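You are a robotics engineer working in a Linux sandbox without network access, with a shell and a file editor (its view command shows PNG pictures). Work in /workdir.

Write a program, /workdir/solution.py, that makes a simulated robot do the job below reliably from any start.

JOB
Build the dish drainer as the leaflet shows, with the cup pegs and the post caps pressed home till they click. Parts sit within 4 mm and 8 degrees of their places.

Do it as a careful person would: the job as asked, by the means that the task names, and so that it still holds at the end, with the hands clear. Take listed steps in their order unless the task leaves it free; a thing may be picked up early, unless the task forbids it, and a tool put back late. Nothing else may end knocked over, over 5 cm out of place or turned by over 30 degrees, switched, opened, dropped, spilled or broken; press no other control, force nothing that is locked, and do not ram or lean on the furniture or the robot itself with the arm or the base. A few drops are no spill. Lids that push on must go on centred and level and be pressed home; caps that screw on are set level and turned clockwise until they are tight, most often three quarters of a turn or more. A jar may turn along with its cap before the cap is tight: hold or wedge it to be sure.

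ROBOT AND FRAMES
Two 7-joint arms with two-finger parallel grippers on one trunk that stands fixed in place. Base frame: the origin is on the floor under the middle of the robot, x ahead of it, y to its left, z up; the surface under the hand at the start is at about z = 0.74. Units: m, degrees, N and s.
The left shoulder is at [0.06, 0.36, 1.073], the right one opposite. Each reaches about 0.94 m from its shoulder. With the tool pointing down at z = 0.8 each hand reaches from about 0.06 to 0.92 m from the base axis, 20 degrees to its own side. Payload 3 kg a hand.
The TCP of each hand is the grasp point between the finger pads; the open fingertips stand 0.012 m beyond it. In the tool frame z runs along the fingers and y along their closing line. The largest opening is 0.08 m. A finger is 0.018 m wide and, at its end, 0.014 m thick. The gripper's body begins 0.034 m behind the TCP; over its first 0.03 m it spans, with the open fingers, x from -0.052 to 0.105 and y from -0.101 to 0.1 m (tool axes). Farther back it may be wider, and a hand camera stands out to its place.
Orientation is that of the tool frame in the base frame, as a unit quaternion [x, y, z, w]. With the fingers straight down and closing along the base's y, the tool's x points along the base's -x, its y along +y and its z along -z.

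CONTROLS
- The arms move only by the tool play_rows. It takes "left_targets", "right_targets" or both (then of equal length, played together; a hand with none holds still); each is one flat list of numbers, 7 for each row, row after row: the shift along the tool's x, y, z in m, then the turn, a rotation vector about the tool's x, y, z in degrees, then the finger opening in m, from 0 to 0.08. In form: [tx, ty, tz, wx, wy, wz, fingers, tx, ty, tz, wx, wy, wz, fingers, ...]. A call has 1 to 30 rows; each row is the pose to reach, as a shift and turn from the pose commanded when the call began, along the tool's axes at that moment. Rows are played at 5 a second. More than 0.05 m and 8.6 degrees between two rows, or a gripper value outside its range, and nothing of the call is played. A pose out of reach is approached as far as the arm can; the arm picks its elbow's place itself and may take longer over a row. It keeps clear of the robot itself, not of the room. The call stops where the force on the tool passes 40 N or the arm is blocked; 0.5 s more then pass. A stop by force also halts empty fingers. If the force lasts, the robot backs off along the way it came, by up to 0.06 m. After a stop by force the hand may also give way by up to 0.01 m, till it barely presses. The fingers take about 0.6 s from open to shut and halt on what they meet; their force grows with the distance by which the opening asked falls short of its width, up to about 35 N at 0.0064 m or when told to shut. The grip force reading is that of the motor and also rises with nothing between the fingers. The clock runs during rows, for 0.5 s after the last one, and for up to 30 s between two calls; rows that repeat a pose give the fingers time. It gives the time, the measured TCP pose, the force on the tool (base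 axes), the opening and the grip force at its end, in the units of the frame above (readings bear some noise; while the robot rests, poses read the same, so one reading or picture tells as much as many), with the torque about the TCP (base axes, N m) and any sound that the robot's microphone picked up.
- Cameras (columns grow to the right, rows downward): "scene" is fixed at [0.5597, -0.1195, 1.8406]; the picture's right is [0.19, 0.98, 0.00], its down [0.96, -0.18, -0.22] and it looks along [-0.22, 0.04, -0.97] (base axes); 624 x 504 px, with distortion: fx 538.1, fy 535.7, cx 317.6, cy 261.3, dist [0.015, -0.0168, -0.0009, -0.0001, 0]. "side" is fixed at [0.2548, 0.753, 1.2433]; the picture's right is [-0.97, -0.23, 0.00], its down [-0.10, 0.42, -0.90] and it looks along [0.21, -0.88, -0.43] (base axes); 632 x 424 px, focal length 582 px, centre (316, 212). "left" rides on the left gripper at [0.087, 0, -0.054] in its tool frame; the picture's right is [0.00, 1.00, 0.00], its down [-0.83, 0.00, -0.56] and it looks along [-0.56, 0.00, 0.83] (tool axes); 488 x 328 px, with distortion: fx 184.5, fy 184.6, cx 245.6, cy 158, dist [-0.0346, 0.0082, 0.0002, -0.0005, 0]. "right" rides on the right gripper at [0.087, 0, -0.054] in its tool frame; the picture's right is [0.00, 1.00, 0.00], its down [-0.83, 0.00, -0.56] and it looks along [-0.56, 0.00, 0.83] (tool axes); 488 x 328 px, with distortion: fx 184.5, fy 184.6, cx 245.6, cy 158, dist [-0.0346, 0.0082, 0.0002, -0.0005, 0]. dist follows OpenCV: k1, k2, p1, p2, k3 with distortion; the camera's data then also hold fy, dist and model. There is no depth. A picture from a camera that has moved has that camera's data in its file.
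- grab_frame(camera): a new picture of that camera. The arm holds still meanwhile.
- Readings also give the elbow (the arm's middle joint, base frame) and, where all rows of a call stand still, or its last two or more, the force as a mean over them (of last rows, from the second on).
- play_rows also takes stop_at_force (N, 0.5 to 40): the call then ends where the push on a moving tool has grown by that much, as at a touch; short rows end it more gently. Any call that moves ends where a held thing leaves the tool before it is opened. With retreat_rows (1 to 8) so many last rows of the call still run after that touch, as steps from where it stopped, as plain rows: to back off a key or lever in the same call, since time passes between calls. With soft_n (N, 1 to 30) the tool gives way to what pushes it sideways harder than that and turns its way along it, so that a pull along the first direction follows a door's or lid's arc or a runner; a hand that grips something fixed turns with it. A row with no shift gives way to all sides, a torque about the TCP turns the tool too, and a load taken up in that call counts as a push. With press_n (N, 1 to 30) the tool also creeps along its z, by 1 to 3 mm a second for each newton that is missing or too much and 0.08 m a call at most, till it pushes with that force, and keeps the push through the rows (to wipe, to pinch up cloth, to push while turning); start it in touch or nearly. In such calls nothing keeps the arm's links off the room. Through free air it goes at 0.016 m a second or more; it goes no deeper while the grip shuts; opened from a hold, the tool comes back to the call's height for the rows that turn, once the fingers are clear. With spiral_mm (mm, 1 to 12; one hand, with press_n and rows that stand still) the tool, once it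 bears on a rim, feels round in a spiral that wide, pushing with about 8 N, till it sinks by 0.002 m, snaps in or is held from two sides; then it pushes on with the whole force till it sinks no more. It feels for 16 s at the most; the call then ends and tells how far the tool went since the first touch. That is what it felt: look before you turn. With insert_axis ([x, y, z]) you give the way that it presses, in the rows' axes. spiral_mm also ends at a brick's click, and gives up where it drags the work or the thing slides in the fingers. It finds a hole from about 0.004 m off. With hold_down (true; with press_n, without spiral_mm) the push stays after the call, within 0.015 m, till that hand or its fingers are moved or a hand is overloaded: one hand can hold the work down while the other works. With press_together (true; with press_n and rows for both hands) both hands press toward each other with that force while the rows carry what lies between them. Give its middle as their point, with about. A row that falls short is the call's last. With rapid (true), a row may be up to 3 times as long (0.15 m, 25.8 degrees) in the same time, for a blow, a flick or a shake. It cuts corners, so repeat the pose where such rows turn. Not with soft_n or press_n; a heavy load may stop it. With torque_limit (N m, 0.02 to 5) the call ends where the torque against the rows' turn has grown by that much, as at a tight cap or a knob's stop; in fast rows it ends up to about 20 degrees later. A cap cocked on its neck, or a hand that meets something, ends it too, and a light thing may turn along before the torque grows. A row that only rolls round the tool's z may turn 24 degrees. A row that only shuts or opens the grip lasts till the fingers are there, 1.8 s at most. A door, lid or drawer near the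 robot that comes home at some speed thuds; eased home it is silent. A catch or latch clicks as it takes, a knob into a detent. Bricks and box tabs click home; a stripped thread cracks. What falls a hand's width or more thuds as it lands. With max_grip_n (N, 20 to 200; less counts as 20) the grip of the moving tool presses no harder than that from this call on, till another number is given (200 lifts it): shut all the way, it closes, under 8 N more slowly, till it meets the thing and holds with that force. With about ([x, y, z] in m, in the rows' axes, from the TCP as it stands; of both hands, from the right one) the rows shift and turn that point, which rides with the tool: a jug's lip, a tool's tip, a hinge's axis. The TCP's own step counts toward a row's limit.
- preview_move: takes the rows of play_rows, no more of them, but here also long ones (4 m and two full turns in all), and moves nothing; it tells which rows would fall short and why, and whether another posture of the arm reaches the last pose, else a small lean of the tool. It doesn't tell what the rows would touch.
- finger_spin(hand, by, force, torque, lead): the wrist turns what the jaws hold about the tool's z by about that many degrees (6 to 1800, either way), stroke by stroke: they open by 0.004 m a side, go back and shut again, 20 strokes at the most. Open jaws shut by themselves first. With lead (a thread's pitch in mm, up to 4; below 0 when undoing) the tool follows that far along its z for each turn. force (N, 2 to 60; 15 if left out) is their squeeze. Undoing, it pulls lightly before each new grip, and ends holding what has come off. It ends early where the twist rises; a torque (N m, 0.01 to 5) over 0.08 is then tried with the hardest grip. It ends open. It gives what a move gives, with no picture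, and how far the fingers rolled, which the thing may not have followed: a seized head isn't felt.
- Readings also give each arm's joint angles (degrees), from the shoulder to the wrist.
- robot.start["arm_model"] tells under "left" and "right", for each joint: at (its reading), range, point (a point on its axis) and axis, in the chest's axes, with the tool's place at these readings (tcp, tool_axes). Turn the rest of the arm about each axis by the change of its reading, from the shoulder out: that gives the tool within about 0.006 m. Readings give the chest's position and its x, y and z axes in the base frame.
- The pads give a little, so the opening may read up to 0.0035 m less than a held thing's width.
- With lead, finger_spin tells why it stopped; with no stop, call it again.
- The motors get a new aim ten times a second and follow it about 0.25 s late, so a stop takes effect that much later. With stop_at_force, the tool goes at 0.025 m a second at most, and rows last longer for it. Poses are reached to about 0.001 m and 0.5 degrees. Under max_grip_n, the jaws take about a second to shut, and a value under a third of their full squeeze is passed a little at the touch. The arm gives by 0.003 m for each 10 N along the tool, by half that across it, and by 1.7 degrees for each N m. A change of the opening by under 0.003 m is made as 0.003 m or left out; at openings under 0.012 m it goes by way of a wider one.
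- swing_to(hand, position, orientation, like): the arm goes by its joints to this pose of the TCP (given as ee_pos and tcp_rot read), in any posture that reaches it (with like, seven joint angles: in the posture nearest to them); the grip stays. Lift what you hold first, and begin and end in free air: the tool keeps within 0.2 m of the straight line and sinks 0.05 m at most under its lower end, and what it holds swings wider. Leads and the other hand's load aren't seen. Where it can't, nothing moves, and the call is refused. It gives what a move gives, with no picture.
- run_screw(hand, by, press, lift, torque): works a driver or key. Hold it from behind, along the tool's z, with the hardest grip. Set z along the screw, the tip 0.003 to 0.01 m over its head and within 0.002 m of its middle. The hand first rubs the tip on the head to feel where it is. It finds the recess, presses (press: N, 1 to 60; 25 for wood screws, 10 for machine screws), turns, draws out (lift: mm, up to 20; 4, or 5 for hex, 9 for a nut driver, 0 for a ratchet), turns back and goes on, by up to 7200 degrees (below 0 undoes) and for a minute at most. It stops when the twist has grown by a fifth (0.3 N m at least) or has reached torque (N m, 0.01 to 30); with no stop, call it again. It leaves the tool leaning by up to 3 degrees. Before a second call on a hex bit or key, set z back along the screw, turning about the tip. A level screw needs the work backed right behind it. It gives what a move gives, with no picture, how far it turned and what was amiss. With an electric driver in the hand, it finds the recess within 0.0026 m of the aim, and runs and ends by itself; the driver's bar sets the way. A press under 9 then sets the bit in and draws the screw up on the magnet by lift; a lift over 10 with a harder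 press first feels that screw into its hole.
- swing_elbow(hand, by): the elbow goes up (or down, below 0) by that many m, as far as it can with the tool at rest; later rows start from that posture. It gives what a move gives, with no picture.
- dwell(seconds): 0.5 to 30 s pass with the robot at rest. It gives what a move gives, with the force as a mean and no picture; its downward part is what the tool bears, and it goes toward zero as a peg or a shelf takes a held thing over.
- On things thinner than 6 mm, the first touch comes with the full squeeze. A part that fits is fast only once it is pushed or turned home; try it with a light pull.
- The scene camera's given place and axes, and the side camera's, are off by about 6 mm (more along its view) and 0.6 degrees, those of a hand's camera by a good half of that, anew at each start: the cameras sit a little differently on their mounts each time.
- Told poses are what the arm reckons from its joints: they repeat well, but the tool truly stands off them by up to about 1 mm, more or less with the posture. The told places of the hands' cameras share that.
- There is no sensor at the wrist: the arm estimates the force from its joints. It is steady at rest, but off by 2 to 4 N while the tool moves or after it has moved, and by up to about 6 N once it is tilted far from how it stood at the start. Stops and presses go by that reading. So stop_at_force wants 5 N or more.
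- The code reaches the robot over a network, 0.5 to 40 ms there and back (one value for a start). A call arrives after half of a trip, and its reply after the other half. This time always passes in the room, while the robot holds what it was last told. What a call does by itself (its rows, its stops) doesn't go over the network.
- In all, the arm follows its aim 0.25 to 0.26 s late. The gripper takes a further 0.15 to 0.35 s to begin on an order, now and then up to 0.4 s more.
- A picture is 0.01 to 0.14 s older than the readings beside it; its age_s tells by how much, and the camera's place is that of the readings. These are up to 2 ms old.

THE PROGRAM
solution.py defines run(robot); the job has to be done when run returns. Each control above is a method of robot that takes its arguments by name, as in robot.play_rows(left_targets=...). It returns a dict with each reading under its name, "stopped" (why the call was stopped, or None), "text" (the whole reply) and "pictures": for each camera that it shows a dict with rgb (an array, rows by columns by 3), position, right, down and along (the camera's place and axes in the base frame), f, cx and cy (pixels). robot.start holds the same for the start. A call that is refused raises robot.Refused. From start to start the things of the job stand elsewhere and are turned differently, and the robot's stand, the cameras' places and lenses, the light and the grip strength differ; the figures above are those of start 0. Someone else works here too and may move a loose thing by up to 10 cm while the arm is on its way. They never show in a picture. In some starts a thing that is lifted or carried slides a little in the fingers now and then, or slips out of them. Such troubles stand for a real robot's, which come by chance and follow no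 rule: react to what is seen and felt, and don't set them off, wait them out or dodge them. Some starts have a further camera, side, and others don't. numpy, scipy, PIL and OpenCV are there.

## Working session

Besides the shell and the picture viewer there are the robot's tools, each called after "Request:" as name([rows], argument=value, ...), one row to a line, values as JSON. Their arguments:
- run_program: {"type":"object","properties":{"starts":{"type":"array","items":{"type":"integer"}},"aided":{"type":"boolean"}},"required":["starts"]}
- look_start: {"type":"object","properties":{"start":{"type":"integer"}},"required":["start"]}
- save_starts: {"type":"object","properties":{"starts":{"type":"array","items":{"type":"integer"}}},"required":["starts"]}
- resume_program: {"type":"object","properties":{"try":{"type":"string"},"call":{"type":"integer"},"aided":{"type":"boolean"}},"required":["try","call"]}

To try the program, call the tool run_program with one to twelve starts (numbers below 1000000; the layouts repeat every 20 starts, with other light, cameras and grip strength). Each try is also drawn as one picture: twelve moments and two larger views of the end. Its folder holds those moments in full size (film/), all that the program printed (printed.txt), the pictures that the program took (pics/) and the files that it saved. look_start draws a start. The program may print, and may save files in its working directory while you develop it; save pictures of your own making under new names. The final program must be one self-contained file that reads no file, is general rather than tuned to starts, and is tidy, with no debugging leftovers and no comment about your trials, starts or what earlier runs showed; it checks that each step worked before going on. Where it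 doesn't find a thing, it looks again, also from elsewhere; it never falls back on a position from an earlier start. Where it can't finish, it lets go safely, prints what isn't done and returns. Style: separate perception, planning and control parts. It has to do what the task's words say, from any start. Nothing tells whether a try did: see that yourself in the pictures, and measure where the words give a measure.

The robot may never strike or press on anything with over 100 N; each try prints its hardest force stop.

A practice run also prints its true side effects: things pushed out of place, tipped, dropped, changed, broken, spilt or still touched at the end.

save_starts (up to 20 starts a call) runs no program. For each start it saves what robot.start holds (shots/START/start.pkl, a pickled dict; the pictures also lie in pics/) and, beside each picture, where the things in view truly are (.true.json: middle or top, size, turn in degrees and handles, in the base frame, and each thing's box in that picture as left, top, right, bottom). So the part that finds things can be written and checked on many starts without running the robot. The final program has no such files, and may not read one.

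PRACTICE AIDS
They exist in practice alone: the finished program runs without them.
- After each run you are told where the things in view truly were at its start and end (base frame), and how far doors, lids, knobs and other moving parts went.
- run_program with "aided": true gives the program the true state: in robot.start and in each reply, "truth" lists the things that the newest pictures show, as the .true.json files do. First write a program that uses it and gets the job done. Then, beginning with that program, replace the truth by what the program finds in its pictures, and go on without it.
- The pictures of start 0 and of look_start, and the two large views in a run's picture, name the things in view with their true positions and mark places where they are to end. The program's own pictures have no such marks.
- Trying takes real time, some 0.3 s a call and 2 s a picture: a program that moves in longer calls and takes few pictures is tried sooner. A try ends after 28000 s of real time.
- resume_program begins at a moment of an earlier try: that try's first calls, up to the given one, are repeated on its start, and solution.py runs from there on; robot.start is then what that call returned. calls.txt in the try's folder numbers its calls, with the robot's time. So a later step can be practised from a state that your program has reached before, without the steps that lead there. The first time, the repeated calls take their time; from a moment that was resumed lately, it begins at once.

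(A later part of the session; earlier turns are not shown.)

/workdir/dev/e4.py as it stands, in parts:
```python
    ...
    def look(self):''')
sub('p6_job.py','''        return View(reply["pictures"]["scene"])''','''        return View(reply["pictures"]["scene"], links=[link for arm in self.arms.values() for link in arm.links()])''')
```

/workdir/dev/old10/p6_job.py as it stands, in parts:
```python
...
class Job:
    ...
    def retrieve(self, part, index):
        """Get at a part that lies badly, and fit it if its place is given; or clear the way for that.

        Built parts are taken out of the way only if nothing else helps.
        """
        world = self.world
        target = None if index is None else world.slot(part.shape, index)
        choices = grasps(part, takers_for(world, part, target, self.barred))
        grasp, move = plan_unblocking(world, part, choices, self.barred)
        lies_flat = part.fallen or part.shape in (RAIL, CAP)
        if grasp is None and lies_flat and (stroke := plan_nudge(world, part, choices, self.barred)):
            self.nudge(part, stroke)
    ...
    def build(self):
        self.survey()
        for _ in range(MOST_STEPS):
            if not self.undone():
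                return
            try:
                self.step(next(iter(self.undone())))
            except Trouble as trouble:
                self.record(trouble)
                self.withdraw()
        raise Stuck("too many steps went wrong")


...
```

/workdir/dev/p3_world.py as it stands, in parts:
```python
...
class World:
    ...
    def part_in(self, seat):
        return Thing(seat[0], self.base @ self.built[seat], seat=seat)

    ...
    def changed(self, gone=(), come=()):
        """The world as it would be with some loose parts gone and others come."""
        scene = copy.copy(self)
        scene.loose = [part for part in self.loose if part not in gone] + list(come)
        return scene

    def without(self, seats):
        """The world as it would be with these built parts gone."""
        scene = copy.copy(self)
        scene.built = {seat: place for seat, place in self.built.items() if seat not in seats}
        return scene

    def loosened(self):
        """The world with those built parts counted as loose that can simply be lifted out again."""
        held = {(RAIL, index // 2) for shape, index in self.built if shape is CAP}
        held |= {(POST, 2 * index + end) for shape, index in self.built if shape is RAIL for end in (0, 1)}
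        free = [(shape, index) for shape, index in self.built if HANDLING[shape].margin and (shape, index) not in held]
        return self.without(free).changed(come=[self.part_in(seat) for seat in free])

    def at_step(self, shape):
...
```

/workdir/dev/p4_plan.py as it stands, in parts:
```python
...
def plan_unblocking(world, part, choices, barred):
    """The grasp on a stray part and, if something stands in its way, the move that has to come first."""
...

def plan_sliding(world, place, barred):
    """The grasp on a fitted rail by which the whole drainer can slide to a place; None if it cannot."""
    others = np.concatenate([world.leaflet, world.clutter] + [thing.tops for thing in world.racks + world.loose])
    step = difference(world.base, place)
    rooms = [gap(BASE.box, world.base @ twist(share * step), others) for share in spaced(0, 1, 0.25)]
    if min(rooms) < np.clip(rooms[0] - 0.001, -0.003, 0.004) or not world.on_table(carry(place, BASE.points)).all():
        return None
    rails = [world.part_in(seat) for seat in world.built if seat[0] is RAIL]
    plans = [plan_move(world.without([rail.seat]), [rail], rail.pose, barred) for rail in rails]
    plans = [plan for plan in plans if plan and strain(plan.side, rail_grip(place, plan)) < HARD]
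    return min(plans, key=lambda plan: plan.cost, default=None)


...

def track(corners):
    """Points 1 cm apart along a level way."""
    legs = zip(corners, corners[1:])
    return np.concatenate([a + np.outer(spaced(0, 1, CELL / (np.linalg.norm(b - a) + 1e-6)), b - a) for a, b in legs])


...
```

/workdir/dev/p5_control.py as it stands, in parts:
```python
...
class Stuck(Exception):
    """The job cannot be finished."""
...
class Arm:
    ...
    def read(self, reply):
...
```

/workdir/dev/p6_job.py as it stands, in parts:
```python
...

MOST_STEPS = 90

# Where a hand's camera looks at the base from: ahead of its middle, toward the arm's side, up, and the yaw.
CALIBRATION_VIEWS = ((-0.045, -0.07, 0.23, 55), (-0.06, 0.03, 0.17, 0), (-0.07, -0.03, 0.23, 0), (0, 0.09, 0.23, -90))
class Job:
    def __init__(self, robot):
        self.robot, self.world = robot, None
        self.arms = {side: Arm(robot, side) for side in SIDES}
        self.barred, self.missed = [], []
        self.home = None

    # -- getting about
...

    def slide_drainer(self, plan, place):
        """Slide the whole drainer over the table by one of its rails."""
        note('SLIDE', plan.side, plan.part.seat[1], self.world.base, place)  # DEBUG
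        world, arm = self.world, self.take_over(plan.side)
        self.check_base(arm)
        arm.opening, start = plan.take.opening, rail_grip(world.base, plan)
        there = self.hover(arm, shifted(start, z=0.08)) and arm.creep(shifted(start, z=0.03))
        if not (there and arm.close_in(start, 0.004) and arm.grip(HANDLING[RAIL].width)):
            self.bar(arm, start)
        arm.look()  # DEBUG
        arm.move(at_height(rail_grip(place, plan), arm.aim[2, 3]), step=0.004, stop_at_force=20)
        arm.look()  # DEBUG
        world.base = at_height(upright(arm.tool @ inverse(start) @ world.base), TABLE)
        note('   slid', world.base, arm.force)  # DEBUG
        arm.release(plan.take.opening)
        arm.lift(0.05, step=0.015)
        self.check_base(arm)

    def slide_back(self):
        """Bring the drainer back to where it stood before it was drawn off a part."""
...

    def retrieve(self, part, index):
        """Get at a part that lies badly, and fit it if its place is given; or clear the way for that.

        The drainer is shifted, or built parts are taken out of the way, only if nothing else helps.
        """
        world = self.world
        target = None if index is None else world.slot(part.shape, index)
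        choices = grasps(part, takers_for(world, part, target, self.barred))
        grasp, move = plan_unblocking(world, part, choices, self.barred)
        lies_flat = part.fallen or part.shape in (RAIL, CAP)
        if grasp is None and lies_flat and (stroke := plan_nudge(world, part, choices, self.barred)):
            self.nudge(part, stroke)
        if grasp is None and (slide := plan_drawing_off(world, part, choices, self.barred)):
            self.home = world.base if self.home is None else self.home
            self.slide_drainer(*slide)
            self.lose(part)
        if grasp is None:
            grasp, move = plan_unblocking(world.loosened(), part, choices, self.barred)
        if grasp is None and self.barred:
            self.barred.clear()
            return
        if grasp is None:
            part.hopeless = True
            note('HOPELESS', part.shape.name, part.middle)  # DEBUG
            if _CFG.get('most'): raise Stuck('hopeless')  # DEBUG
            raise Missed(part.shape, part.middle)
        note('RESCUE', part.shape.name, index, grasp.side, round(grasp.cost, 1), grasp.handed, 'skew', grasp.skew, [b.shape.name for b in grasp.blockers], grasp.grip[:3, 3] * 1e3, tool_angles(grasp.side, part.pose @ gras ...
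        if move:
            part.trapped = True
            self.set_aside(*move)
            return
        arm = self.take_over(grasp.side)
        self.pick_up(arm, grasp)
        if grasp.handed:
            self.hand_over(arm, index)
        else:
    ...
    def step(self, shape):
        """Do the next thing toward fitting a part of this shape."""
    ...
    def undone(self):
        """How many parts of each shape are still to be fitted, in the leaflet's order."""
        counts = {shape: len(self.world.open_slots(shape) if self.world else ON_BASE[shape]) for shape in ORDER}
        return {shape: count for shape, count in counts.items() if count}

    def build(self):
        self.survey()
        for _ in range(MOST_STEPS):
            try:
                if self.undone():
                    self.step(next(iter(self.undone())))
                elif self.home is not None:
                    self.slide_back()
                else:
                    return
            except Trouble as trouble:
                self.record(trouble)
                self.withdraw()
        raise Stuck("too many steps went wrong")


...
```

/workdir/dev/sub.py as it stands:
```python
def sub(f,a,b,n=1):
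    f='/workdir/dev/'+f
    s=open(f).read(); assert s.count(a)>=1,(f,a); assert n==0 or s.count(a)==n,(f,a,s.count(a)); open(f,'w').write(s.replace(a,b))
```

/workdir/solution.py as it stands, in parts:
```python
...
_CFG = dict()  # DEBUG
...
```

```bash
cd /workdir/dev; mkdir -p old11; cp p*.py old11/; cat > /tmp/ed.py <<'EOF'
import re
from sub import sub
def cut(path, start, end):
    s = open(path).read()
    a = s.index(start); b = s.index(end, a)
    open(path, 'w').write(s[:a] + s[b:])
cut('p4_plan.py', 'def plan_sliding(', 'def track(corners)')
cut('p6_job.py', '    def slide_drainer(', '    def retrieve(')
sub('p6_job.py', '        self.home = None\n', '')
sub('p6_job.py', 'The drainer is shifted, or built parts are taken out of the way, only if nothing else helps.', 'Built parts are taken out of the way only if nothing else helps.')
cut('p6_job.py', '        if grasp is None and (slide :=', '        if grasp is None:\n            grasp, move = plan_unblocking(world.loosened()')
sub('p6_job.py', '''            try:
                if self.undone():
                    self.step(next(iter(self.undone())))
                elif self.home is not None:
                    self.slide_back()
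                else:
                    return
''', '''            if not self.undone():
                return
            try:
                self.step(next(iter(self.undone())))
''')
sub('p6_job.py', '''            if _CFG.get('most'): raise Stuck('hopeless')  # DEBUG
''', '''            if _CFG.get('most'): raise Stuck('hopeless')  # DEBUG
            if sum(other.hopeless for other in world.loose) > MOST_HOPELESS:
                raise Stuck(f"a {part.shape.name} lies where the hands cannot get at it")
''')
sub('p6_job.py', 'MOST_STEPS = 90\n', 'MOST_STEPS = 90\nMOST_HOPELESS = 2\n')
cut('p3_world.py', '    def without(', '    def loosened(')
sub('p3_world.py', '''        return self.without(free).changed(come=[self.part_in(seat) for seat in free])
''', '''        scene = self.changed(come=[self.part_in(seat) for seat in free])
        scene.built = {seat: place for seat, place in self.built.items() if seat not in free}
        return scene
''')
EOF
PYTHONPATH=. python3 /tmp/ed.py; python3 build.py final; python3 lint.py; wc -l ../solution.py; python3 build.py; sed -n 300,345p p6_job.py; cat p5_control.py
```

```text
2467 lines
UNUSED def run
[] 117334
2467 ../solution.py
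2570 lines
            return shifted(part.pose @ grasp.grip @ pose(0, aside, -0.03), z=rise)

        arm.opening = grasp.opening
        self.barred.append((arm.side, part.pose @ grasp.grip))
        for aside in (0.04, -0.04):
            self.hover(arm, ready(0.1, aside))
            views.append(arm.look())
        self.refit(part, views)
        if not (self.hover(arm, ready(0.1)) and arm.creep(ready())):
            raise Trouble("the hand did not get to its place")
        self.refit(part, [arm.look()] + views)
        goal = part.pose @ grasp.grip
        arm.move(ready(), step=0.005)
        if not (arm.close_in(goal, 0.0025) and arm.grip(grasp.width, 0.007 if part.shape is CAP else 0.003)):
            arm.move(ready(), step=0.005)
            self.lose(part)
        self.world.loose.remove(part)
        arm.load = Thing(part.shape, inverse(arm.tool) @ skewing(arm.tool, grasp.skew) @ part.pose)
        arm.look()  # DEBUG
        if not arm.move(shifted(arm.aim, z=0.05), step=0.005, stop_at_force=12):
            arm.move(goal, step=0.005, stop_at_force=7)
            arm.release(grasp.opening)
            raise Missed(part.shape, part.middle)

    def check_hold(self, arm, view):
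        """The held part's pose in the tool frame, as it is now."""
        shape, held = arm.load.shape, arm.load.pose
        handling = HANDLING[shape]
        debug_hold(view, shape, held, 'hold')  # DEBUG
        if shape is POST and arm.width < handling.width - 0.005:
            found = fit_held(view, shape, held, 0.015, 0.036)
        elif handling.swing or handling.slide:
            found = fit_held(view, shape, held, -0.003, handling.slide)
        else:
            return held
        note('   hold', round(arm.width, 4), difference(held @ pose(z=handling.height), found.pose @ pose(z=handling.height)) * [1e3, 1e3, 1e3, 1, 1, 1], round(found.support, 2))  # DEBUG
        return found.pose if found.support > 0.45 else held

    # -- putting

    def line_up(self, arm, plan, index):
        """Bring the held part to just over its place; gives the tool's pose that would seat it."""
        shape, world = plan.part.shape, self.world
        entry, held, views = HANDLING[shape].entry, arm.load.pose, []

        def goal(rise):


# ---------------------------------------------------------------------------
# Control
# ---------------------------------------------------------------------------

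class Trouble(Exception):
    """A step did not work."""


class Stuck(Exception):
    """The job cannot be finished."""


class Missed(Trouble):
    """A part has left the fingers, or is not where it was thought to be."""

    def __init__(self, shape, point):
        super().__init__(f"a {shape.name} has gone astray")
        self.shape, self.point = shape, point


class Arm:
    """One arm. Its poses are those that its camera's data give, which are the most exact."""

    def __init__(self, robot, side):
        self.robot, self.side = robot, side
        self.mount, self.bias, self.clicks = np.eye(4), np.zeros(3), 0
        self.load = self.origin = None
        self.read(robot.start)
        self.aim, self.opening = self.tool, min(self.width, 0.08)

    def read(self, reply):
        self.tool = np.eye(4)
        self.tool[:3, :3] = Rotation.from_quat(reply[f"{self.side}_tcp_rot"]).as_matrix()
        self.tool[:3, 3] = reply[f"{self.side}_ee_pos"] + self.bias
        self.width = reply[f"{self.side}_gripper_width"]
        self.elbow = np.array(reply[f"{self.side}_elbow"])
        _, _, upper_roll, _, lower_roll, _, _ = reply[f"{self.side}_joint angles"]
        self.twisted = abs(upper_roll) > 70 or abs(lower_roll) > 110
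        self.joints, self.text = reply[f"{self.side}_joint angles"], reply.get("text", "")  # DEBUG
        self.force = np.array(reply[f"{self.side}_contact_force"])  # DEBUG
        self.stopped = reply.get("stopped")
        _LAST.update(time=reply.get("time"))  # DEBUG
        heard = [line for line in reply.get("text", "").splitlines() if line.startswith("heard")]
        self.clicks += any("snap" in line or "click" in line for line in heard)
        if heard or self.stopped: note('   !', self.side, heard, (self.stopped or '').split(';')[0].replace('the force on the tool changed by as much as was asked', 'F'), self.tool, self.force)  # DEBUG

    def check_load(self):
        if self.load and (self.width < 0.003 or "left the tool" in (self.stopped or "")):
            shape, self.load, self.origin = self.load.shape, None, None
            note('SLIP', shape.name, self.tool)  # DEBUG
            raise Missed(shape, self.tool[:3, 3])

    def links(self):
        """Solids that enclose the arm as it stands."""
        joints = [shoulder(self.side), self.elbow, wrist(self.side, self.tool), self.tool[:3, 3]]
        cube = lattice(*[(-0.07, 0.07)] * 3)
        return [np.r_[start + cube, end + cube] for start, end in zip(joints, joints[1:])]

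    def look(self):
        reply = self.robot.grab_frame(camera=self.side)
        view = View(reply["pictures"][self.side], self.mount, self.width)
        self.bias = self.bias + view.tool[:3, 3] - self.tool[:3, 3]
        self.aim = self.tool = view.tool
        keep(reply, self.side, self)  # DEBUG
        return view

    def rows(self, poses):
        rows = [np.r_[difference(self.aim, goal), self.opening] for goal in poses]
        return {f"{self.side}_targets": np.concatenate(rows).tolist()}

    def order(self, control, goal, **arguments):
        """Call one of the robot's controls, which is to end at the goal; False if the call was stopped."""
        try:
            self.read(control(**arguments))
        except self.robot.Refused as refusal:
            raise Trouble(f"a move was refused: {refusal}") from refusal
        self.aim = self.tool if self.stopped else goal
        self.check_load()
        return not self.stopped

    def play(self, poses, **options):
        debug_drop(self, poses, options)  # DEBUG
        return self.order(self.robot.play_rows, poses[-1], **self.rows(poses), **options)

    def swing_to_parking(self):
        goal = parking(self.side)
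        note('SWING', self.side, self.tool, np.round(self.joints))  # DEBUG
        self.order(self.robot.swing_to, goal, hand=self.side, position=goal[:3, 3].tolist(),
                   orientation=Rotation.from_matrix(goal[:3, :3]).as_quat().tolist(), like=PARKED_JOINTS)

    def raise_elbow(self):
        """Bring the elbow back up, if it has drifted round to one side."""
        reach = unit((wrist(self.side, self.tool) - shoulder(self.side)) * (1, 1, 0))
        note('   elbow', self.side, round(np.cross(reach, self.elbow - shoulder(self.side))[2], 3), np.round(self.joints))  # DEBUG
        if abs(np.cross(reach, self.elbow - shoulder(self.side))[2]) > 0.1:
            self.order(self.robot.swing_elbow, self.aim, hand=self.side, by=0.2)
            note('   raised', self.side, round(np.cross(reach, self.elbow - shoulder(self.side))[2], 3), np.round(self.joints), difference(self.aim, self.tool) * 1e3)  # DEBUG

    def move(self, *goals, step=0.045, **options):
        """Go through the goals in free air; False if the arm was stopped or fell short."""
        poses = path(self.side, [self.aim, *goals], step) + [goals[-1]]
        for first in range(0, len(poses), 30):
            if not self.play(poses[first:first + 30], **options):
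                return False
            error = difference(self.aim, self.tool)
            if np.linalg.norm(error[:3]) > 0.006 or np.linalg.norm(error[3:]) > 2:
                note('   short', self.side, self.aim, error * [1e3, 1e3, 1e3, 1, 1, 1], np.round(self.joints), [l[-90:] for l in self.text.splitlines() if 'row' in l and 'short' in l or 'would' in l or 'reach' in l][:1])  # DEBUG
                self.aim = self.tool
                return False
        return True

    def creep(self, goal):
        """Go slowly to the goal, among things; False if the hand touched one."""
        return self.move(goal, step=0.008, stop_at_force=8)

    def close_in(self, goal, tolerance):
        """Bring the open fingers round a part; False, and back out, if they touch more than this short of it."""
        start = self.aim
        if self.move(goal, step=0.0045, stop_at_force=7):
            return True
        note(' touch', (self.tool - goal)[:3, 3] * 1e3)  # DEBUG
        there = np.linalg.norm((self.tool - goal)[:3, 3]) < tolerance
        self.move(shifted(self.tool, *0.0007 * unit((start - goal)[:3, 3])) if there else start, step=0.005)
        return there

    def lift(self, height, step=0.045):
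        self.move(shifted(self.aim, z=height), step=step)

    def push(self, z, force):
        """Go slowly down to this height, or until the tool bears with this force."""
        poses = path(self.side, [self.aim, at_height(self.aim, z)], 0.0025)
        for first in range(0, len(poses), 25):
            if not self.play(poses[first:first + 25], stop_at_force=force):
                break
        note('   push', round(z, 4), self.tool, self.force)  # DEBUG
        if not self.stopped:
            self.play([at_height(self.aim, self.tool[2, 3])] * 2)

    def bear_down(self, poses, force, **options):
        """Go through the poses while pressing straight down with this force."""
        self.play(poses, press_n=force, insert_axis=(-self.aim[2, :3]).tolist(), **options)
        self.aim = self.tool

    def feel_round(self):
        """Search in a spiral for the hole that the held part has missed."""
        self.bear_down([self.aim] * 10, 10, spiral_mm=4)

    def grip(self, width, tolerance=0.003):
        """Shut the fingers; False, with the fingers open again, if what they meet is not this wide."""
        opening, self.opening = self.opening, 0.0
        self.play([self.aim] * 3)
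        note(' grip', self.width, self.force)  # DEBUG
        holds = abs(self.width + 0.001 - width) < tolerance
        if not holds:
            self.release(opening)
        return holds

    def release(self, opening):
        self.opening, self.load, self.origin = min(opening, 0.08), None, None
        self.play([self.aim] * 3)
```

Request:
run_program(starts=[56,57,58,59,60,61,62,63,64,65,66,67])

```text
start 56: the program ran to its end; ended at 914 s after 524 calls; force stops 0; side effects: none; picture: runs/039_start56/film.png
truly, at the start (base frame, m): drainer base middle [0.509, -0.175, 0.755], turned -91.0 degrees; plate hoop middle [0.516, -0.401, 0.791], turned -90.0 degrees; corner post middle [0.536, 0.219, 0.809], turned -90.0 degrees; plate hoop middle [0.516, -0.447, 0.791], turned -90.0 degrees; corner post middle [0.536, 0.173, 0.809], turned -90.0 degrees; plate hoop middle [0.516, -0.493, 0.791], turned -90.0 degrees; corner post middle [0.536, 0.127, 0.809], turned -90.0 degrees; plate hoop middle [0.516, -0.539, 0.791], turned -90.0 degrees; corner post middle [0.536, 0.081, 0.809], turned -90.0 degrees; cutlery pot middle [0.339, -0.421, 0.79], turned -54.0 degrees; side rail middle [0.296, -0.178, 0.747], turned -91.0 degrees; cutlery pot middle [0.35, -0.576, 0.79], turned -21.0 degrees; side rail middle [0.357, -0.155, 0.747], turned -87.0 degrees; cup peg middle [0.466, 0.219, 0.792], turned -90.0 degrees; post cap middle [0.344, 0.157, 0.749], turned 43.0 degrees; cup peg middle [0.466, 0.173, 0.792], turned -90.0 degrees
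truly, at the end (base frame, m): drainer base middle [0.509, -0.175, 0.755], turned -91.0 degrees; plate hoop middle [0.511, -0.035, 0.797], turned -91.0 degrees; corner post middle [0.429, -0.008, 0.816], turned -106.0 degrees; plate hoop middle [0.51, -0.069, 0.797], turned -91.0 degrees; corner post middle [0.424, -0.339, 0.816], turned -150.0 degrees; plate hoop middle [0.509, -0.103, 0.797], turned -91.0 degrees; corner post middle [0.593, -0.011, 0.816], turned -135.0 degrees; plate hoop middle [0.509, -0.137, 0.797], turned -91.0 degrees; corner post middle [0.588, -0.341, 0.816], turned -150.0 degrees; cutlery pot middle [0.541, -0.302, 0.8], turned -24.0 degrees; side rail middle [0.59, -0.176, 0.862], turned -91.0 degrees; cutlery pot middle [0.473, -0.3, 0.8], turned 68.0 degrees; side rail middle [0.427, -0.174, 0.862], turned -91.0 degrees; cup peg middle [0.471, -0.179, 0.799], turned -106.0 degrees; post cap middle [0.593, -0.011, 0.878], turned 98.0 degrees; cup peg middle [0.47, -0.237, 0.799], turned -106.0 degrees

start 57: the program ran to its end; ended at 1573 s after 736 calls; force stops 0; side effects: none; picture: runs/039_start57/film.png
truly, at the start (base frame, m): drainer base middle [0.509, -0.161, 0.755], turned -93.0 degrees; plate hoop middle [0.516, -0.401, 0.791], turned -90.0 degrees; corner post middle [0.536, 0.219, 0.809], turned -90.0 degrees; plate hoop middle [0.516, -0.447, 0.791], turned -90.0 degrees; corner post middle [0.536, 0.173, 0.809], turned -90.0 degrees; plate hoop middle [0.516, -0.493, 0.791], turned -90.0 degrees; corner post middle [0.536, 0.127, 0.809], turned -90.0 degrees; plate hoop middle [0.516, -0.539, 0.791], turned -90.0 degrees; corner post middle [0.536, 0.081, 0.809], turned -90.0 degrees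; cutlery pot middle [0.298, -0.395, 0.79], turned 91.0 degrees; side rail middle [0.292, -0.126, 0.747], turned -87.0 degrees; cutlery pot middle [0.327, -0.497, 0.79], turned 52.0 degrees; side rail middle [0.359, -0.238, 0.747], turned 91.0 degrees; cup peg middle [0.466, 0.219, 0.792], turned -90.0 degrees; post cap middle [0.365, 0.136, 0.749], turned 32.0 degrees; cup peg middle [0.466, 0.173, 0.792], turned -90.0 degrees
truly, at the end (base frame, m): drainer base middle [0.509, -0.161, 0.755], turned -93.0 degrees; plate hoop middle [0.518, -0.018, 0.797], turned -93.0 degrees; corner post middle [0.437, 0.009, 0.816], turned -109.0 degrees; plate hoop middle [0.516, -0.055, 0.797], turned -93.0 degrees; corner post middle [0.417, -0.321, 0.816], turned -152.0 degrees; plate hoop middle [0.514, -0.089, 0.797], turned -93.0 degrees; corner post middle [0.601, -0.001, 0.816], turned -138.0 degrees; plate hoop middle [0.511, -0.126, 0.797], turned -93.0 degrees; corner post middle [0.581, -0.33, 0.816], turned -154.0 degrees; cutlery pot middle [0.468, -0.285, 0.8], turned -63.0 degrees; side rail middle [0.591, -0.165, 0.862], turned -93.0 degrees; cutlery pot middle [0.536, -0.288, 0.8], turned 119.0 degrees; side rail middle [0.427, -0.155, 0.862], turned 86.0 degrees; cup peg middle [0.471, -0.163, 0.799], turned -109.0 degrees; post cap middle [0.601, -0.001, 0.878], turned 78.0 degrees; cup peg middle [0.468, -0.221, 0.799], turned -108.0 degrees
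solution.py:756: RuntimeWarning: invalid value encountered in log
  foot, rim = np.log(view.sample(view.project(lines)).mean(-1) + 10).std(1)

start 58: the program ran to its end; ended at 947 s after 526 calls; force stops 0; side effects: none; picture: runs/039_start58/film.png
truly, at the start (base frame, m): drainer base middle [0.611, -0.055, 0.755], turned -90.0 degrees; plate hoop middle [0.616, -0.301, 0.791], turned -90.0 degrees; corner post middle [0.636, 0.319, 0.809], turned -90.0 degrees; plate hoop middle [0.616, -0.347, 0.791], turned -90.0 degrees; corner post middle [0.636, 0.273, 0.809], turned -90.0 degrees; plate hoop middle [0.616, -0.393, 0.791], turned -90.0 degrees; corner post middle [0.636, 0.227, 0.809], turned -90.0 degrees; plate hoop middle [0.616, -0.439, 0.791], turned -90.0 degrees; corner post middle [0.636, 0.181, 0.809], turned -90.0 degrees; cutlery pot middle [0.404, -0.297, 0.79], turned 27.0 degrees; side rail middle [0.386, -0.065, 0.747], turned -92.0 degrees; cutlery pot middle [0.44, -0.421, 0.79], turned 116.0 degrees; side rail middle [0.469, -0.012, 0.747], turned -94.0 degrees; cup peg middle [0.566, 0.319, 0.792], turned -90.0 degrees; post cap middle [0.748, 0.237, 0.749], turned -161.0 degrees; cup peg middle [0.566, 0.273, 0.792], turned -90.0 degrees
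truly, at the end (base frame, m): drainer base middle [0.611, -0.055, 0.755], turned -90.0 degrees; plate hoop middle [0.611, 0.084, 0.797], turned -89.0 degrees; corner post middle [0.528, 0.109, 0.816], turned -105.0 degrees; plate hoop middle [0.61, 0.051, 0.797], turned -90.0 degrees; corner post middle [0.53, -0.22, 0.816], turned -149.0 degrees; plate hoop middle [0.611, 0.016, 0.797], turned -89.0 degrees; corner post middle [0.692, 0.11, 0.816], turned -45.0 degrees; plate hoop middle [0.611, -0.018, 0.797], turned -89.0 degrees; corner post middle [0.694, -0.22, 0.816], turned -107.0 degrees; cutlery pot middle [0.647, -0.181, 0.8], turned 42.0 degrees; side rail middle [0.694, -0.054, 0.862], turned -90.0 degrees; cutlery pot middle [0.579, -0.182, 0.8], turned 102.0 degrees; side rail middle [0.53, -0.055, 0.862], turned -90.0 degrees; cup peg middle [0.574, -0.06, 0.799], turned -105.0 degrees; post cap middle [0.692, 0.11, 0.878], turned -172.0 degrees; cup peg middle [0.574, -0.118, 0.799], turned -104.0 degrees

start 59: the program ran to its end; ended at 890 s after 512 calls; force stops 0; side effects: none; picture: runs/039_start59/film.png
truly, at the start (base frame, m): drainer base middle [0.498, -0.244, 0.755], turned -95.0 degrees; plate hoop middle [0.516, -0.501, 0.791], turned -90.0 degrees; corner post middle [0.536, 0.119, 0.809], turned -90.0 degrees; plate hoop middle [0.516, -0.547, 0.791], turned -90.0 degrees; corner post middle [0.536, 0.073, 0.809], turned -90.0 degrees; plate hoop middle [0.516, -0.593, 0.791], turned -90.0 degrees; corner post middle [0.536, 0.027, 0.809], turned -90.0 degrees; plate hoop middle [0.516, -0.639, 0.791], turned -90.0 degrees; corner post middle [0.536, -0.019, 0.809], turned -90.0 degrees; cutlery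 pot middle [0.699, -0.548, 0.79], turned -134.0 degrees; side rail middle [0.302, -0.155, 0.747], turned 93.0 degrees; cutlery pot middle [0.344, -0.598, 0.79], turned -100.0 degrees; side rail middle [0.352, -0.273, 0.747], turned -90.0 degrees; cup peg middle [0.466, 0.119, 0.792], turned -90.0 degrees; post cap middle [0.356, 0.177, 0.749], turned -134.0 degrees; cup peg middle [0.466, 0.073, 0.792], turned -90.0 degrees
truly, at the end (base frame, m): drainer base middle [0.498, -0.244, 0.755], turned -95.0 degrees; plate hoop middle [0.511, -0.102, 0.797], turned -95.0 degrees; corner post middle [0.402, -0.4, 0.816], turned -155.0 degrees; plate hoop middle [0.507, -0.138, 0.797], turned -95.0 degrees; corner post middle [0.431, -0.072, 0.816], turned -94.0 degrees; plate hoop middle [0.504, -0.172, 0.797], turned -95.0 degrees; corner post middle [0.594, -0.086, 0.816], turned -140.0 degrees; plate hoop middle [0.502, -0.206, 0.797], turned -95.0 degrees; corner post middle [0.565, -0.415, 0.816], turned -153.0 degrees; cutlery pot middle [0.52, -0.372, 0.8], turned -109.0 degrees; side rail middle [0.58, -0.251, 0.862], turned 85.0 degrees; cutlery pot middle [0.453, -0.366, 0.8], turned -105.0 degrees; side rail middle [0.416, -0.236, 0.862], turned -95.0 degrees; cup peg middle [0.46, -0.245, 0.799], turned -96.0 degrees; post cap middle [0.402, -0.4, 0.878], turned -82.0 degrees; cup peg middle [0.455, -0.302, 0.799], turned -111.0 degrees

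start 60: the program ran to its end; ended at 1507 s after 707 calls; force stops 0; side effects: none; picture: runs/039_start60/film.png
truly, at the start (base frame, m): drainer base middle [0.497, -0.105, 0.755], turned -91.0 degrees; plate hoop middle [0.516, -0.351, 0.791], turned -90.0 degrees; corner post middle [0.536, 0.269, 0.809], turned -90.0 degrees; plate hoop middle [0.516, -0.397, 0.791], turned -90.0 degrees; corner post middle [0.536, 0.223, 0.809], turned -90.0 degrees; plate hoop middle [0.516, -0.443, 0.791], turned -90.0 degrees; corner post middle [0.536, 0.177, 0.809], turned -90.0 degrees; plate hoop middle [0.516, -0.489, 0.791], turned -90.0 degrees; corner post middle [0.536, 0.131, 0.809], turned -90.0 degrees; cutlery pot middle [0.367, -0.387, 0.79], turned -129.0 degrees; side rail middle [0.293, -0.209, 0.747], turned -87.0 degrees; cutlery pot middle [0.418, -0.504, 0.79], turned 91.0 degrees; side rail middle [0.338, -0.111, 0.747], turned -91.0 degrees; cup peg middle [0.466, 0.269, 0.792], turned -90.0 degrees; post cap middle [0.371, 0.18, 0.749], turned -102.0 degrees; cup peg middle [0.466, 0.223, 0.792], turned -90.0 degrees
truly, at the end (base frame, m): drainer base middle [0.498, -0.105, 0.755], turned -91.0 degrees; plate hoop middle [0.5, 0.038, 0.797], turned -91.0 degrees; corner post middle [0.419, 0.062, 0.816], turned -118.0 degrees; plate hoop middle [0.5, 0.0, 0.797], turned -91.0 degrees; corner post middle [0.412, -0.268, 0.816], turned -151.0 degrees; plate hoop middle [0.499, -0.033, 0.797], turned -91.0 degrees; corner post middle [0.583, 0.059, 0.816], turned -136.0 degrees; plate hoop middle [0.498, -0.067, 0.797], turned -91.0 degrees; corner post middle [0.576, -0.271, 0.816], turned -151.0 degrees;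 cutlery pot middle [0.529, -0.232, 0.8], turned -115.0 degrees; side rail middle [0.579, -0.107, 0.862], turned -91.0 degrees; cutlery pot middle [0.461, -0.23, 0.8], turned -165.0 degrees; side rail middle [0.416, -0.103, 0.862], turned -91.0 degrees; cup peg middle [0.46, -0.108, 0.799], turned -15.0 degrees; post cap middle [0.583, 0.059, 0.878], turned -168.0 degrees; cup peg middle [0.459, -0.166, 0.799], turned -106.0 degrees

start 61: the program ran to its end; ended at 903 s after 528 calls; force stops 0; side effects: none; picture: runs/039_start61/film.png
truly, at the start (base frame, m): drainer base middle [0.498, -0.256, 0.755], turned -96.0 degrees; plate hoop middle [0.516, -0.501, 0.791], turned -90.0 degrees; corner post middle [0.536, 0.119, 0.809], turned -90.0 degrees; plate hoop middle [0.516, -0.547, 0.791], turned -90.0 degrees; corner post middle [0.536, 0.073, 0.809], turned -90.0 degrees; plate hoop middle [0.516, -0.593, 0.791], turned -90.0 degrees; corner post middle [0.536, 0.027, 0.809], turned -90.0 degrees; plate hoop middle [0.516, -0.639, 0.791], turned -90.0 degrees; corner post middle [0.536, -0.019, 0.809], turned -90.0 degrees; cutlery pot middle [0.402, -0.552, 0.79], turned -57.0 degrees; side rail middle [0.301, -0.244, 0.747], turned -85.0 degrees; cutlery pot middle [0.314, -0.611, 0.79], turned 3.0 degrees; side rail middle [0.353, -0.26, 0.747], turned -90.0 degrees; cup peg middle [0.466, 0.119, 0.792], turned -90.0 degrees; post cap middle [0.357, 0.069, 0.749], turned 150.0 degrees; cup peg middle [0.466, 0.073, 0.792], turned -90.0 degrees
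truly, at the end (base frame, m): drainer base middle [0.498, -0.256, 0.755], turned -96.0 degrees; plate hoop middle [0.508, -0.151, 0.797], turned -96.0 degrees; corner post middle [0.4, -0.412, 0.816], turned -155.0 degrees; plate hoop middle [0.505, -0.185, 0.797], turned -96.0 degrees; corner post middle [0.433, -0.084, 0.816], turned -95.0 degrees; plate hoop middle [0.502, -0.218, 0.797], turned -96.0 degrees; corner post middle [0.596, -0.1, 0.816], turned -139.0 degrees; plate hoop middle [0.512, -0.117, 0.797], turned -95.0 degrees; corner post middle [0.563, -0.429, 0.816], turned -152.0 degrees; cutlery pot middle [0.519, -0.385, 0.8], turned -32.0 degrees; side rail middle [0.417, -0.249, 0.862], turned -95.0 degrees; cutlery pot middle [0.452, -0.379, 0.8], turned -2.0 degrees; side rail middle [0.58, -0.264, 0.862], turned -95.0 degrees; cup peg middle [0.46, -0.256, 0.799], turned -96.0 degrees; post cap middle [0.563, -0.429, 0.878], turned -157.0 degrees; cup peg middle [0.454, -0.314, 0.799], turned -96.0 degrees

start 62: the program ran to its end; ended at 1300 s after 659 calls; force stops 0; side effects: none; picture: runs/039_start62/film.png
truly, at the start (base frame, m): drainer base middle [0.5, -0.155, 0.755], turned -85.0 degrees; plate hoop middle [0.516, -0.401, 0.791], turned -90.0 degrees; corner post middle [0.536, 0.219, 0.809], turned -90.0 degrees; plate hoop middle [0.516, -0.447, 0.791], turned -90.0 degrees; corner post middle [0.536, 0.173, 0.809], turned -90.0 degrees; plate hoop middle [0.516, -0.493, 0.791], turned -90.0 degrees; corner post middle [0.536, 0.127, 0.809], turned -90.0 degrees; plate hoop middle [0.516, -0.539, 0.791], turned -90.0 degrees; corner post middle [0.536, 0.081, 0.809], turned -90.0 degrees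; cutlery pot middle [0.379, -0.404, 0.79], turned 0.0 degrees; side rail middle [0.29, -0.201, 0.747], turned -95.0 degrees; cutlery pot middle [0.648, -0.465, 0.79], turned 160.0 degrees; side rail middle [0.355, -0.139, 0.747], turned -89.0 degrees; cup peg middle [0.466, 0.219, 0.792], turned -90.0 degrees; post cap middle [0.369, 0.093, 0.749], turned -127.0 degrees; cup peg middle [0.466, 0.173, 0.792], turned -90.0 degrees
truly, at the end (base frame, m): drainer base middle [0.5, -0.155, 0.755], turned -85.0 degrees; plate hoop middle [0.487, -0.016, 0.797], turned -85.0 degrees; corner post middle [0.404, 0.002, 0.816], turned -106.0 degrees; plate hoop middle [0.491, -0.049, 0.797], turned -85.0 degrees; corner post middle [0.432, -0.326, 0.816], turned -144.0 degrees; plate hoop middle [0.493, -0.081, 0.797], turned -85.0 degrees; corner post middle [0.567, 0.016, 0.816], turned -130.0 degrees; plate hoop middle [0.497, -0.119, 0.797], turned -85.0 degrees; corner post middle [0.595, -0.313, 0.816], turned -144.0 degrees; cutlery pot middle [0.477, -0.284, 0.8], turned -10.0 degrees; side rail middle [0.418, -0.163, 0.862], turned -85.0 degrees; cutlery pot middle [0.544, -0.278, 0.8], turned 180.0 degrees; side rail middle [0.581, -0.148, 0.862], turned -85.0 degrees; cup peg middle [0.463, -0.163, 0.799], turned -100.0 degrees; post cap middle [0.567, 0.016, 0.878], turned -141.0 degrees; cup peg middle [0.467, -0.22, 0.799], turned 76.0 degrees

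start 63: the program ran to its end; ended at 944 s after 528 calls; force stops 0; side effects: none; picture: runs/039_start63/film.png
truly, at the start (base frame, m): drainer base middle [0.535, -0.078, 0.755], turned -92.0 degrees; plate hoop middle [0.566, -0.301, 0.791], turned -90.0 degrees; corner post middle [0.586, 0.319, 0.809], turned -90.0 degrees; plate hoop middle [0.566, -0.347, 0.791], turned -90.0 degrees; corner post middle [0.586, 0.273, 0.809], turned -90.0 degrees; plate hoop middle [0.566, -0.393, 0.791], turned -90.0 degrees; corner post middle [0.586, 0.227, 0.809], turned -90.0 degrees; plate hoop middle [0.566, -0.439, 0.791], turned -90.0 degrees; corner post middle [0.586, 0.181, 0.809], turned -90.0 degrees; cutlery pot middle [0.418, -0.371, 0.79], turned -70.0 degrees; side rail middle [0.331, -0.141, 0.747], turned -89.0 degrees; cutlery pot middle [0.408, -0.451, 0.79], turned -4.0 degrees; side rail middle [0.39, -0.053, 0.747], turned -94.0 degrees; cup peg middle [0.516, 0.319, 0.792], turned -90.0 degrees; post cap middle [0.441, 0.169, 0.749], turned 51.0 degrees; cup peg middle [0.516, 0.273, 0.792], turned -90.0 degrees
truly, at the end (base frame, m): drainer base middle [0.535, -0.078, 0.755], turned -92.0 degrees; plate hoop middle [0.541, 0.065, 0.797], turned -92.0 degrees; corner post middle [0.46, 0.09, 0.816], turned -107.0 degrees; plate hoop middle [0.539, 0.028, 0.797], turned -92.0 degrees; corner post middle [0.447, -0.239, 0.816], turned -33.0 degrees; plate hoop middle [0.538, -0.006, 0.797], turned -92.0 degrees; corner post middle [0.623, 0.084, 0.816], turned -33.0 degrees; plate hoop middle [0.537, -0.04, 0.797], turned -92.0 degrees; corner post middle [0.611, -0.246, 0.816], turned -151.0 degrees; cutlery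 pot middle [0.564, -0.205, 0.8], turned -88.0 degrees; side rail middle [0.618, -0.081, 0.862], turned -92.0 degrees; cutlery pot middle [0.496, -0.203, 0.8], turned 23.0 degrees; side rail middle [0.454, -0.074, 0.862], turned -92.0 degrees; cup peg middle [0.498, -0.081, 0.799], turned -107.0 degrees; post cap middle [0.447, -0.239, 0.878], turned 34.0 degrees; cup peg middle [0.496, -0.139, 0.799], turned -108.0 degrees

start 64: the program ran to its end; ended at 789 s after 470 calls; force stops 0; side effects: none; picture: runs/039_start64/film.png
truly, at the start (base frame, m): drainer base middle [0.514, -0.183, 0.755], turned -91.0 degrees; plate hoop middle [0.516, -0.401, 0.791], turned -90.0 degrees; corner post middle [0.536, 0.219, 0.809], turned -90.0 degrees; plate hoop middle [0.516, -0.447, 0.791], turned -90.0 degrees; corner post middle [0.536, 0.173, 0.809], turned -90.0 degrees; plate hoop middle [0.516, -0.493, 0.791], turned -90.0 degrees; corner post middle [0.536, 0.127, 0.809], turned -90.0 degrees; plate hoop middle [0.516, -0.539, 0.791], turned -90.0 degrees; corner post middle [0.536, 0.081, 0.809], turned -90.0 degrees; cutlery pot middle [0.354, -0.404, 0.79], turned 86.0 degrees; side rail middle [0.295, -0.224, 0.747], turned -91.0 degrees; cutlery pot middle [0.32, -0.498, 0.79], turned 68.0 degrees; side rail middle [0.341, -0.115, 0.747], turned -89.0 degrees; cup peg middle [0.466, 0.219, 0.792], turned -90.0 degrees; post cap middle [0.408, 0.106, 0.749], turned -18.0 degrees; cup peg middle [0.466, 0.173, 0.792], turned -90.0 degrees
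truly, at the end (base frame, m): drainer base middle [0.514, -0.183, 0.755], turned -91.0 degrees; plate hoop middle [0.516, -0.043, 0.797], turned -91.0 degrees; corner post middle [0.434, -0.017, 0.816], turned -107.0 degrees; plate hoop middle [0.515, -0.077, 0.797], turned -90.0 degrees; corner post middle [0.429, -0.347, 0.816], turned -150.0 degrees; plate hoop middle [0.515, -0.111, 0.797], turned -91.0 degrees; corner post middle [0.598, -0.019, 0.816], turned -135.0 degrees; plate hoop middle [0.514, -0.145, 0.797], turned -90.0 degrees; corner post middle [0.593, -0.349, 0.816], turned -150.0 degrees; cutlery pot middle [0.546, -0.309, 0.8], turned 115.0 degrees; side rail middle [0.432, -0.182, 0.862], turned -91.0 degrees; cutlery pot middle [0.478, -0.308, 0.8], turned 68.0 degrees; side rail middle [0.596, -0.184, 0.862], turned -91.0 degrees; cup peg middle [0.476, -0.187, 0.799], turned -106.0 degrees; post cap middle [0.593, -0.349, 0.878], turned 6.0 degrees; cup peg middle [0.475, -0.245, 0.799], turned -106.0 degrees

start 65: the program ran to its end; ended at 970 s after 539 calls; force stops 0; side effects: none; picture: runs/039_start65/film.png
truly, at the start (base frame, m): drainer base middle [0.495, -0.157, 0.755], turned -89.0 degrees; plate hoop middle [0.516, -0.401, 0.791], turned -90.0 degrees; corner post middle [0.536, 0.219, 0.809], turned -90.0 degrees; plate hoop middle [0.516, -0.447, 0.791], turned -90.0 degrees; corner post middle [0.536, 0.173, 0.809], turned -90.0 degrees; plate hoop middle [0.516, -0.493, 0.791], turned -90.0 degrees; corner post middle [0.536, 0.127, 0.809], turned -90.0 degrees; plate hoop middle [0.516, -0.539, 0.791], turned -90.0 degrees; corner post middle [0.536, 0.081, 0.809], turned -90.0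 degrees; cutlery pot middle [0.301, -0.445, 0.79], turned 20.0 degrees; side rail middle [0.299, -0.054, 0.747], turned -86.0 degrees; cutlery pot middle [0.315, -0.531, 0.79], turned 174.0 degrees; side rail middle [0.358, -0.129, 0.747], turned -88.0 degrees; cup peg middle [0.466, 0.219, 0.792], turned -90.0 degrees; post cap middle [0.392, 0.255, 0.749], turned 79.0 degrees; cup peg middle [0.466, 0.173, 0.792], turned -90.0 degrees
truly, at the end (base frame, m): drainer base middle [0.495, -0.157, 0.755], turned -89.0 degrees; plate hoop middle [0.494, -0.015, 0.797], turned -89.0 degrees; corner post middle [0.411, 0.007, 0.816], turned -105.0 degrees; plate hoop middle [0.494, -0.052, 0.797], turned -90.0 degrees; corner post middle [0.414, -0.322, 0.816], turned -148.0 degrees; plate hoop middle [0.494, -0.086, 0.797], turned -89.0 degrees; corner post middle [0.575, 0.008, 0.816], turned -134.0 degrees; plate hoop middle [0.494, -0.12, 0.797], turned -89.0 degrees; corner post middle [0.578, -0.321, 0.816], turned -149.0 degrees; cutlery pot middle [0.462, -0.284, 0.8], turned -99.0 degrees; side rail middle [0.577, -0.157, 0.862], turned -89.0 degrees; cutlery pot middle [0.53, -0.283, 0.8], turned -149.0 degrees; side rail middle [0.412, -0.158, 0.862], turned -89.0 degrees; cup peg middle [0.457, -0.162, 0.799], turned -104.0 degrees; post cap middle [0.414, -0.322, 0.878], turned 135.0 degrees; cup peg middle [0.458, -0.22, 0.799], turned -105.0 degrees

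start 66: the program ran to its end; ended at 971 s after 328 calls; force stops 0; side effects: none; picture: runs/039_start66/film.png
truly, at the start (base frame, m): drainer base middle [0.487, -0.127, 0.755], turned -92.0 degrees; plate hoop middle [0.516, -0.351, 0.791], turned -90.0 degrees; corner post middle [0.536, 0.269, 0.809], turned -90.0 degrees; plate hoop middle [0.516, -0.397, 0.791], turned -90.0 degrees; corner post middle [0.536, 0.223, 0.809], turned -90.0 degrees; plate hoop middle [0.516, -0.443, 0.791], turned -90.0 degrees; corner post middle [0.536, 0.177, 0.809], turned -90.0 degrees; plate hoop middle [0.516, -0.489, 0.791], turned -90.0 degrees; corner post middle [0.536, 0.131, 0.809], turned -90.0 degrees; cutlery pot middle [0.309, -0.423, 0.79], turned 168.0 degrees; side rail middle [0.285, -0.133, 0.747], turned -86.0 degrees; cutlery pot middle [0.353, -0.523, 0.79], turned -119.0 degrees; side rail middle [0.347, -0.086, 0.747], turned -88.0 degrees; cup peg middle [0.466, 0.269, 0.792], turned -90.0 degrees; post cap middle [0.362, 0.304, 0.749], turned 38.0 degrees; cup peg middle [0.466, 0.223, 0.792], turned -90.0 degrees
truly, at the end (base frame, m): drainer base middle [0.487, -0.127, 0.755], turned -92.0 degrees; plate hoop middle [0.491, 0.016, 0.797], turned -92.0 degrees; corner post middle [0.536, 0.269, 0.809], turned -90.0 degrees; plate hoop middle [0.49, -0.021, 0.797], turned -91.0 degrees; corner post middle [0.536, 0.223, 0.809], turned -90.0 degrees; plate hoop middle [0.489, -0.055, 0.797], turned -92.0 degrees; corner post middle [0.536, 0.177, 0.809], turned -90.0 degrees; plate hoop middle [0.488, -0.089, 0.797], turned -91.0 degrees; corner post middle [0.536, 0.131, 0.809], turned -90.0 degrees; cutlery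 pot middle [0.309, -0.423, 0.79], turned 168.0 degrees; side rail middle [0.285, -0.133, 0.747], turned -86.0 degrees; cutlery pot middle [0.353, -0.523, 0.79], turned -119.0 degrees; side rail middle [0.334, -0.088, 0.747], turned -88.0 degrees; cup peg middle [0.466, 0.269, 0.792], turned -90.0 degrees; post cap middle [0.362, 0.304, 0.749], turned 38.0 degrees; cup peg middle [0.466, 0.223, 0.792], turned -90.0 degrees
Gave up: no further cup peg was found that the hands can get at.
Not fitted: 4 x cup peg.
Not fitted: 2 x cutlery pot.
Not fitted: 4 x corner post.
Not fitted: 2 x side rail.
Not fitted: 4 x post cap.

start 67: the program ran to its end; ended at 862 s after 491 calls; force stops 0; side effects: none; picture: runs/039_start67/film.png
truly, at the start (base frame, m): drainer base middle [0.497, -0.096, 0.755], turned -85.0 degrees; plate hoop middle [0.516, -0.351, 0.791], turned -90.0 degrees; corner post middle [0.536, 0.269, 0.809], turned -90.0 degrees; plate hoop middle [0.516, -0.397, 0.791], turned -90.0 degrees; corner post middle [0.536, 0.223, 0.809], turned -90.0 degrees; plate hoop middle [0.516, -0.443, 0.791], turned -90.0 degrees; corner post middle [0.536, 0.177, 0.809], turned -90.0 degrees; plate hoop middle [0.516, -0.489, 0.791], turned -90.0 degrees; corner post middle [0.536, 0.131, 0.809], turned -90.0 degrees; cutlery pot middle [0.403, -0.408, 0.79], turned -88.0 degrees; side rail middle [0.311, -0.085, 0.747], turned -92.0 degrees; cutlery pot middle [0.355, -0.49, 0.79], turned 128.0 degrees; side rail middle [0.353, -0.11, 0.747], turned -90.0 degrees; cup peg middle [0.466, 0.269, 0.792], turned -90.0 degrees; post cap middle [0.362, 0.132, 0.749], turned -160.0 degrees; cup peg middle [0.466, 0.223, 0.792], turned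 -90.0 degrees
truly, at the end (base frame, m): drainer base middle [0.497, -0.096, 0.755], turned -85.0 degrees; plate hoop middle [0.483, 0.046, 0.797], turned -85.0 degrees; corner post middle [0.4, 0.06, 0.816], turned -99.0 degrees; plate hoop middle [0.486, 0.011, 0.797], turned -85.0 degrees; corner post middle [0.431, -0.268, 0.816], turned -144.0 degrees; plate hoop middle [0.49, -0.025, 0.797], turned -85.0 degrees; corner post middle [0.563, 0.075, 0.816], turned -129.0 degrees; plate hoop middle [0.493, -0.059, 0.797], turned -85.0 degrees; corner post middle [0.594, -0.253, 0.816], turned -144.0 degrees; cutlery pot middle [0.542, -0.218, 0.8], turned -67.0 degrees; side rail middle [0.578, -0.089, 0.862], turned -84.0 degrees; cutlery pot middle [0.475, -0.224, 0.8], turned -150.0 degrees; side rail middle [0.415, -0.104, 0.862], turned -85.0 degrees; cup peg middle [0.46, -0.104, 0.799], turned -99.0 degrees; post cap middle [0.431, -0.268, 0.878], turned 176.0 degrees; cup peg middle [0.465, -0.162, 0.799], turned -116.0 degrees
```

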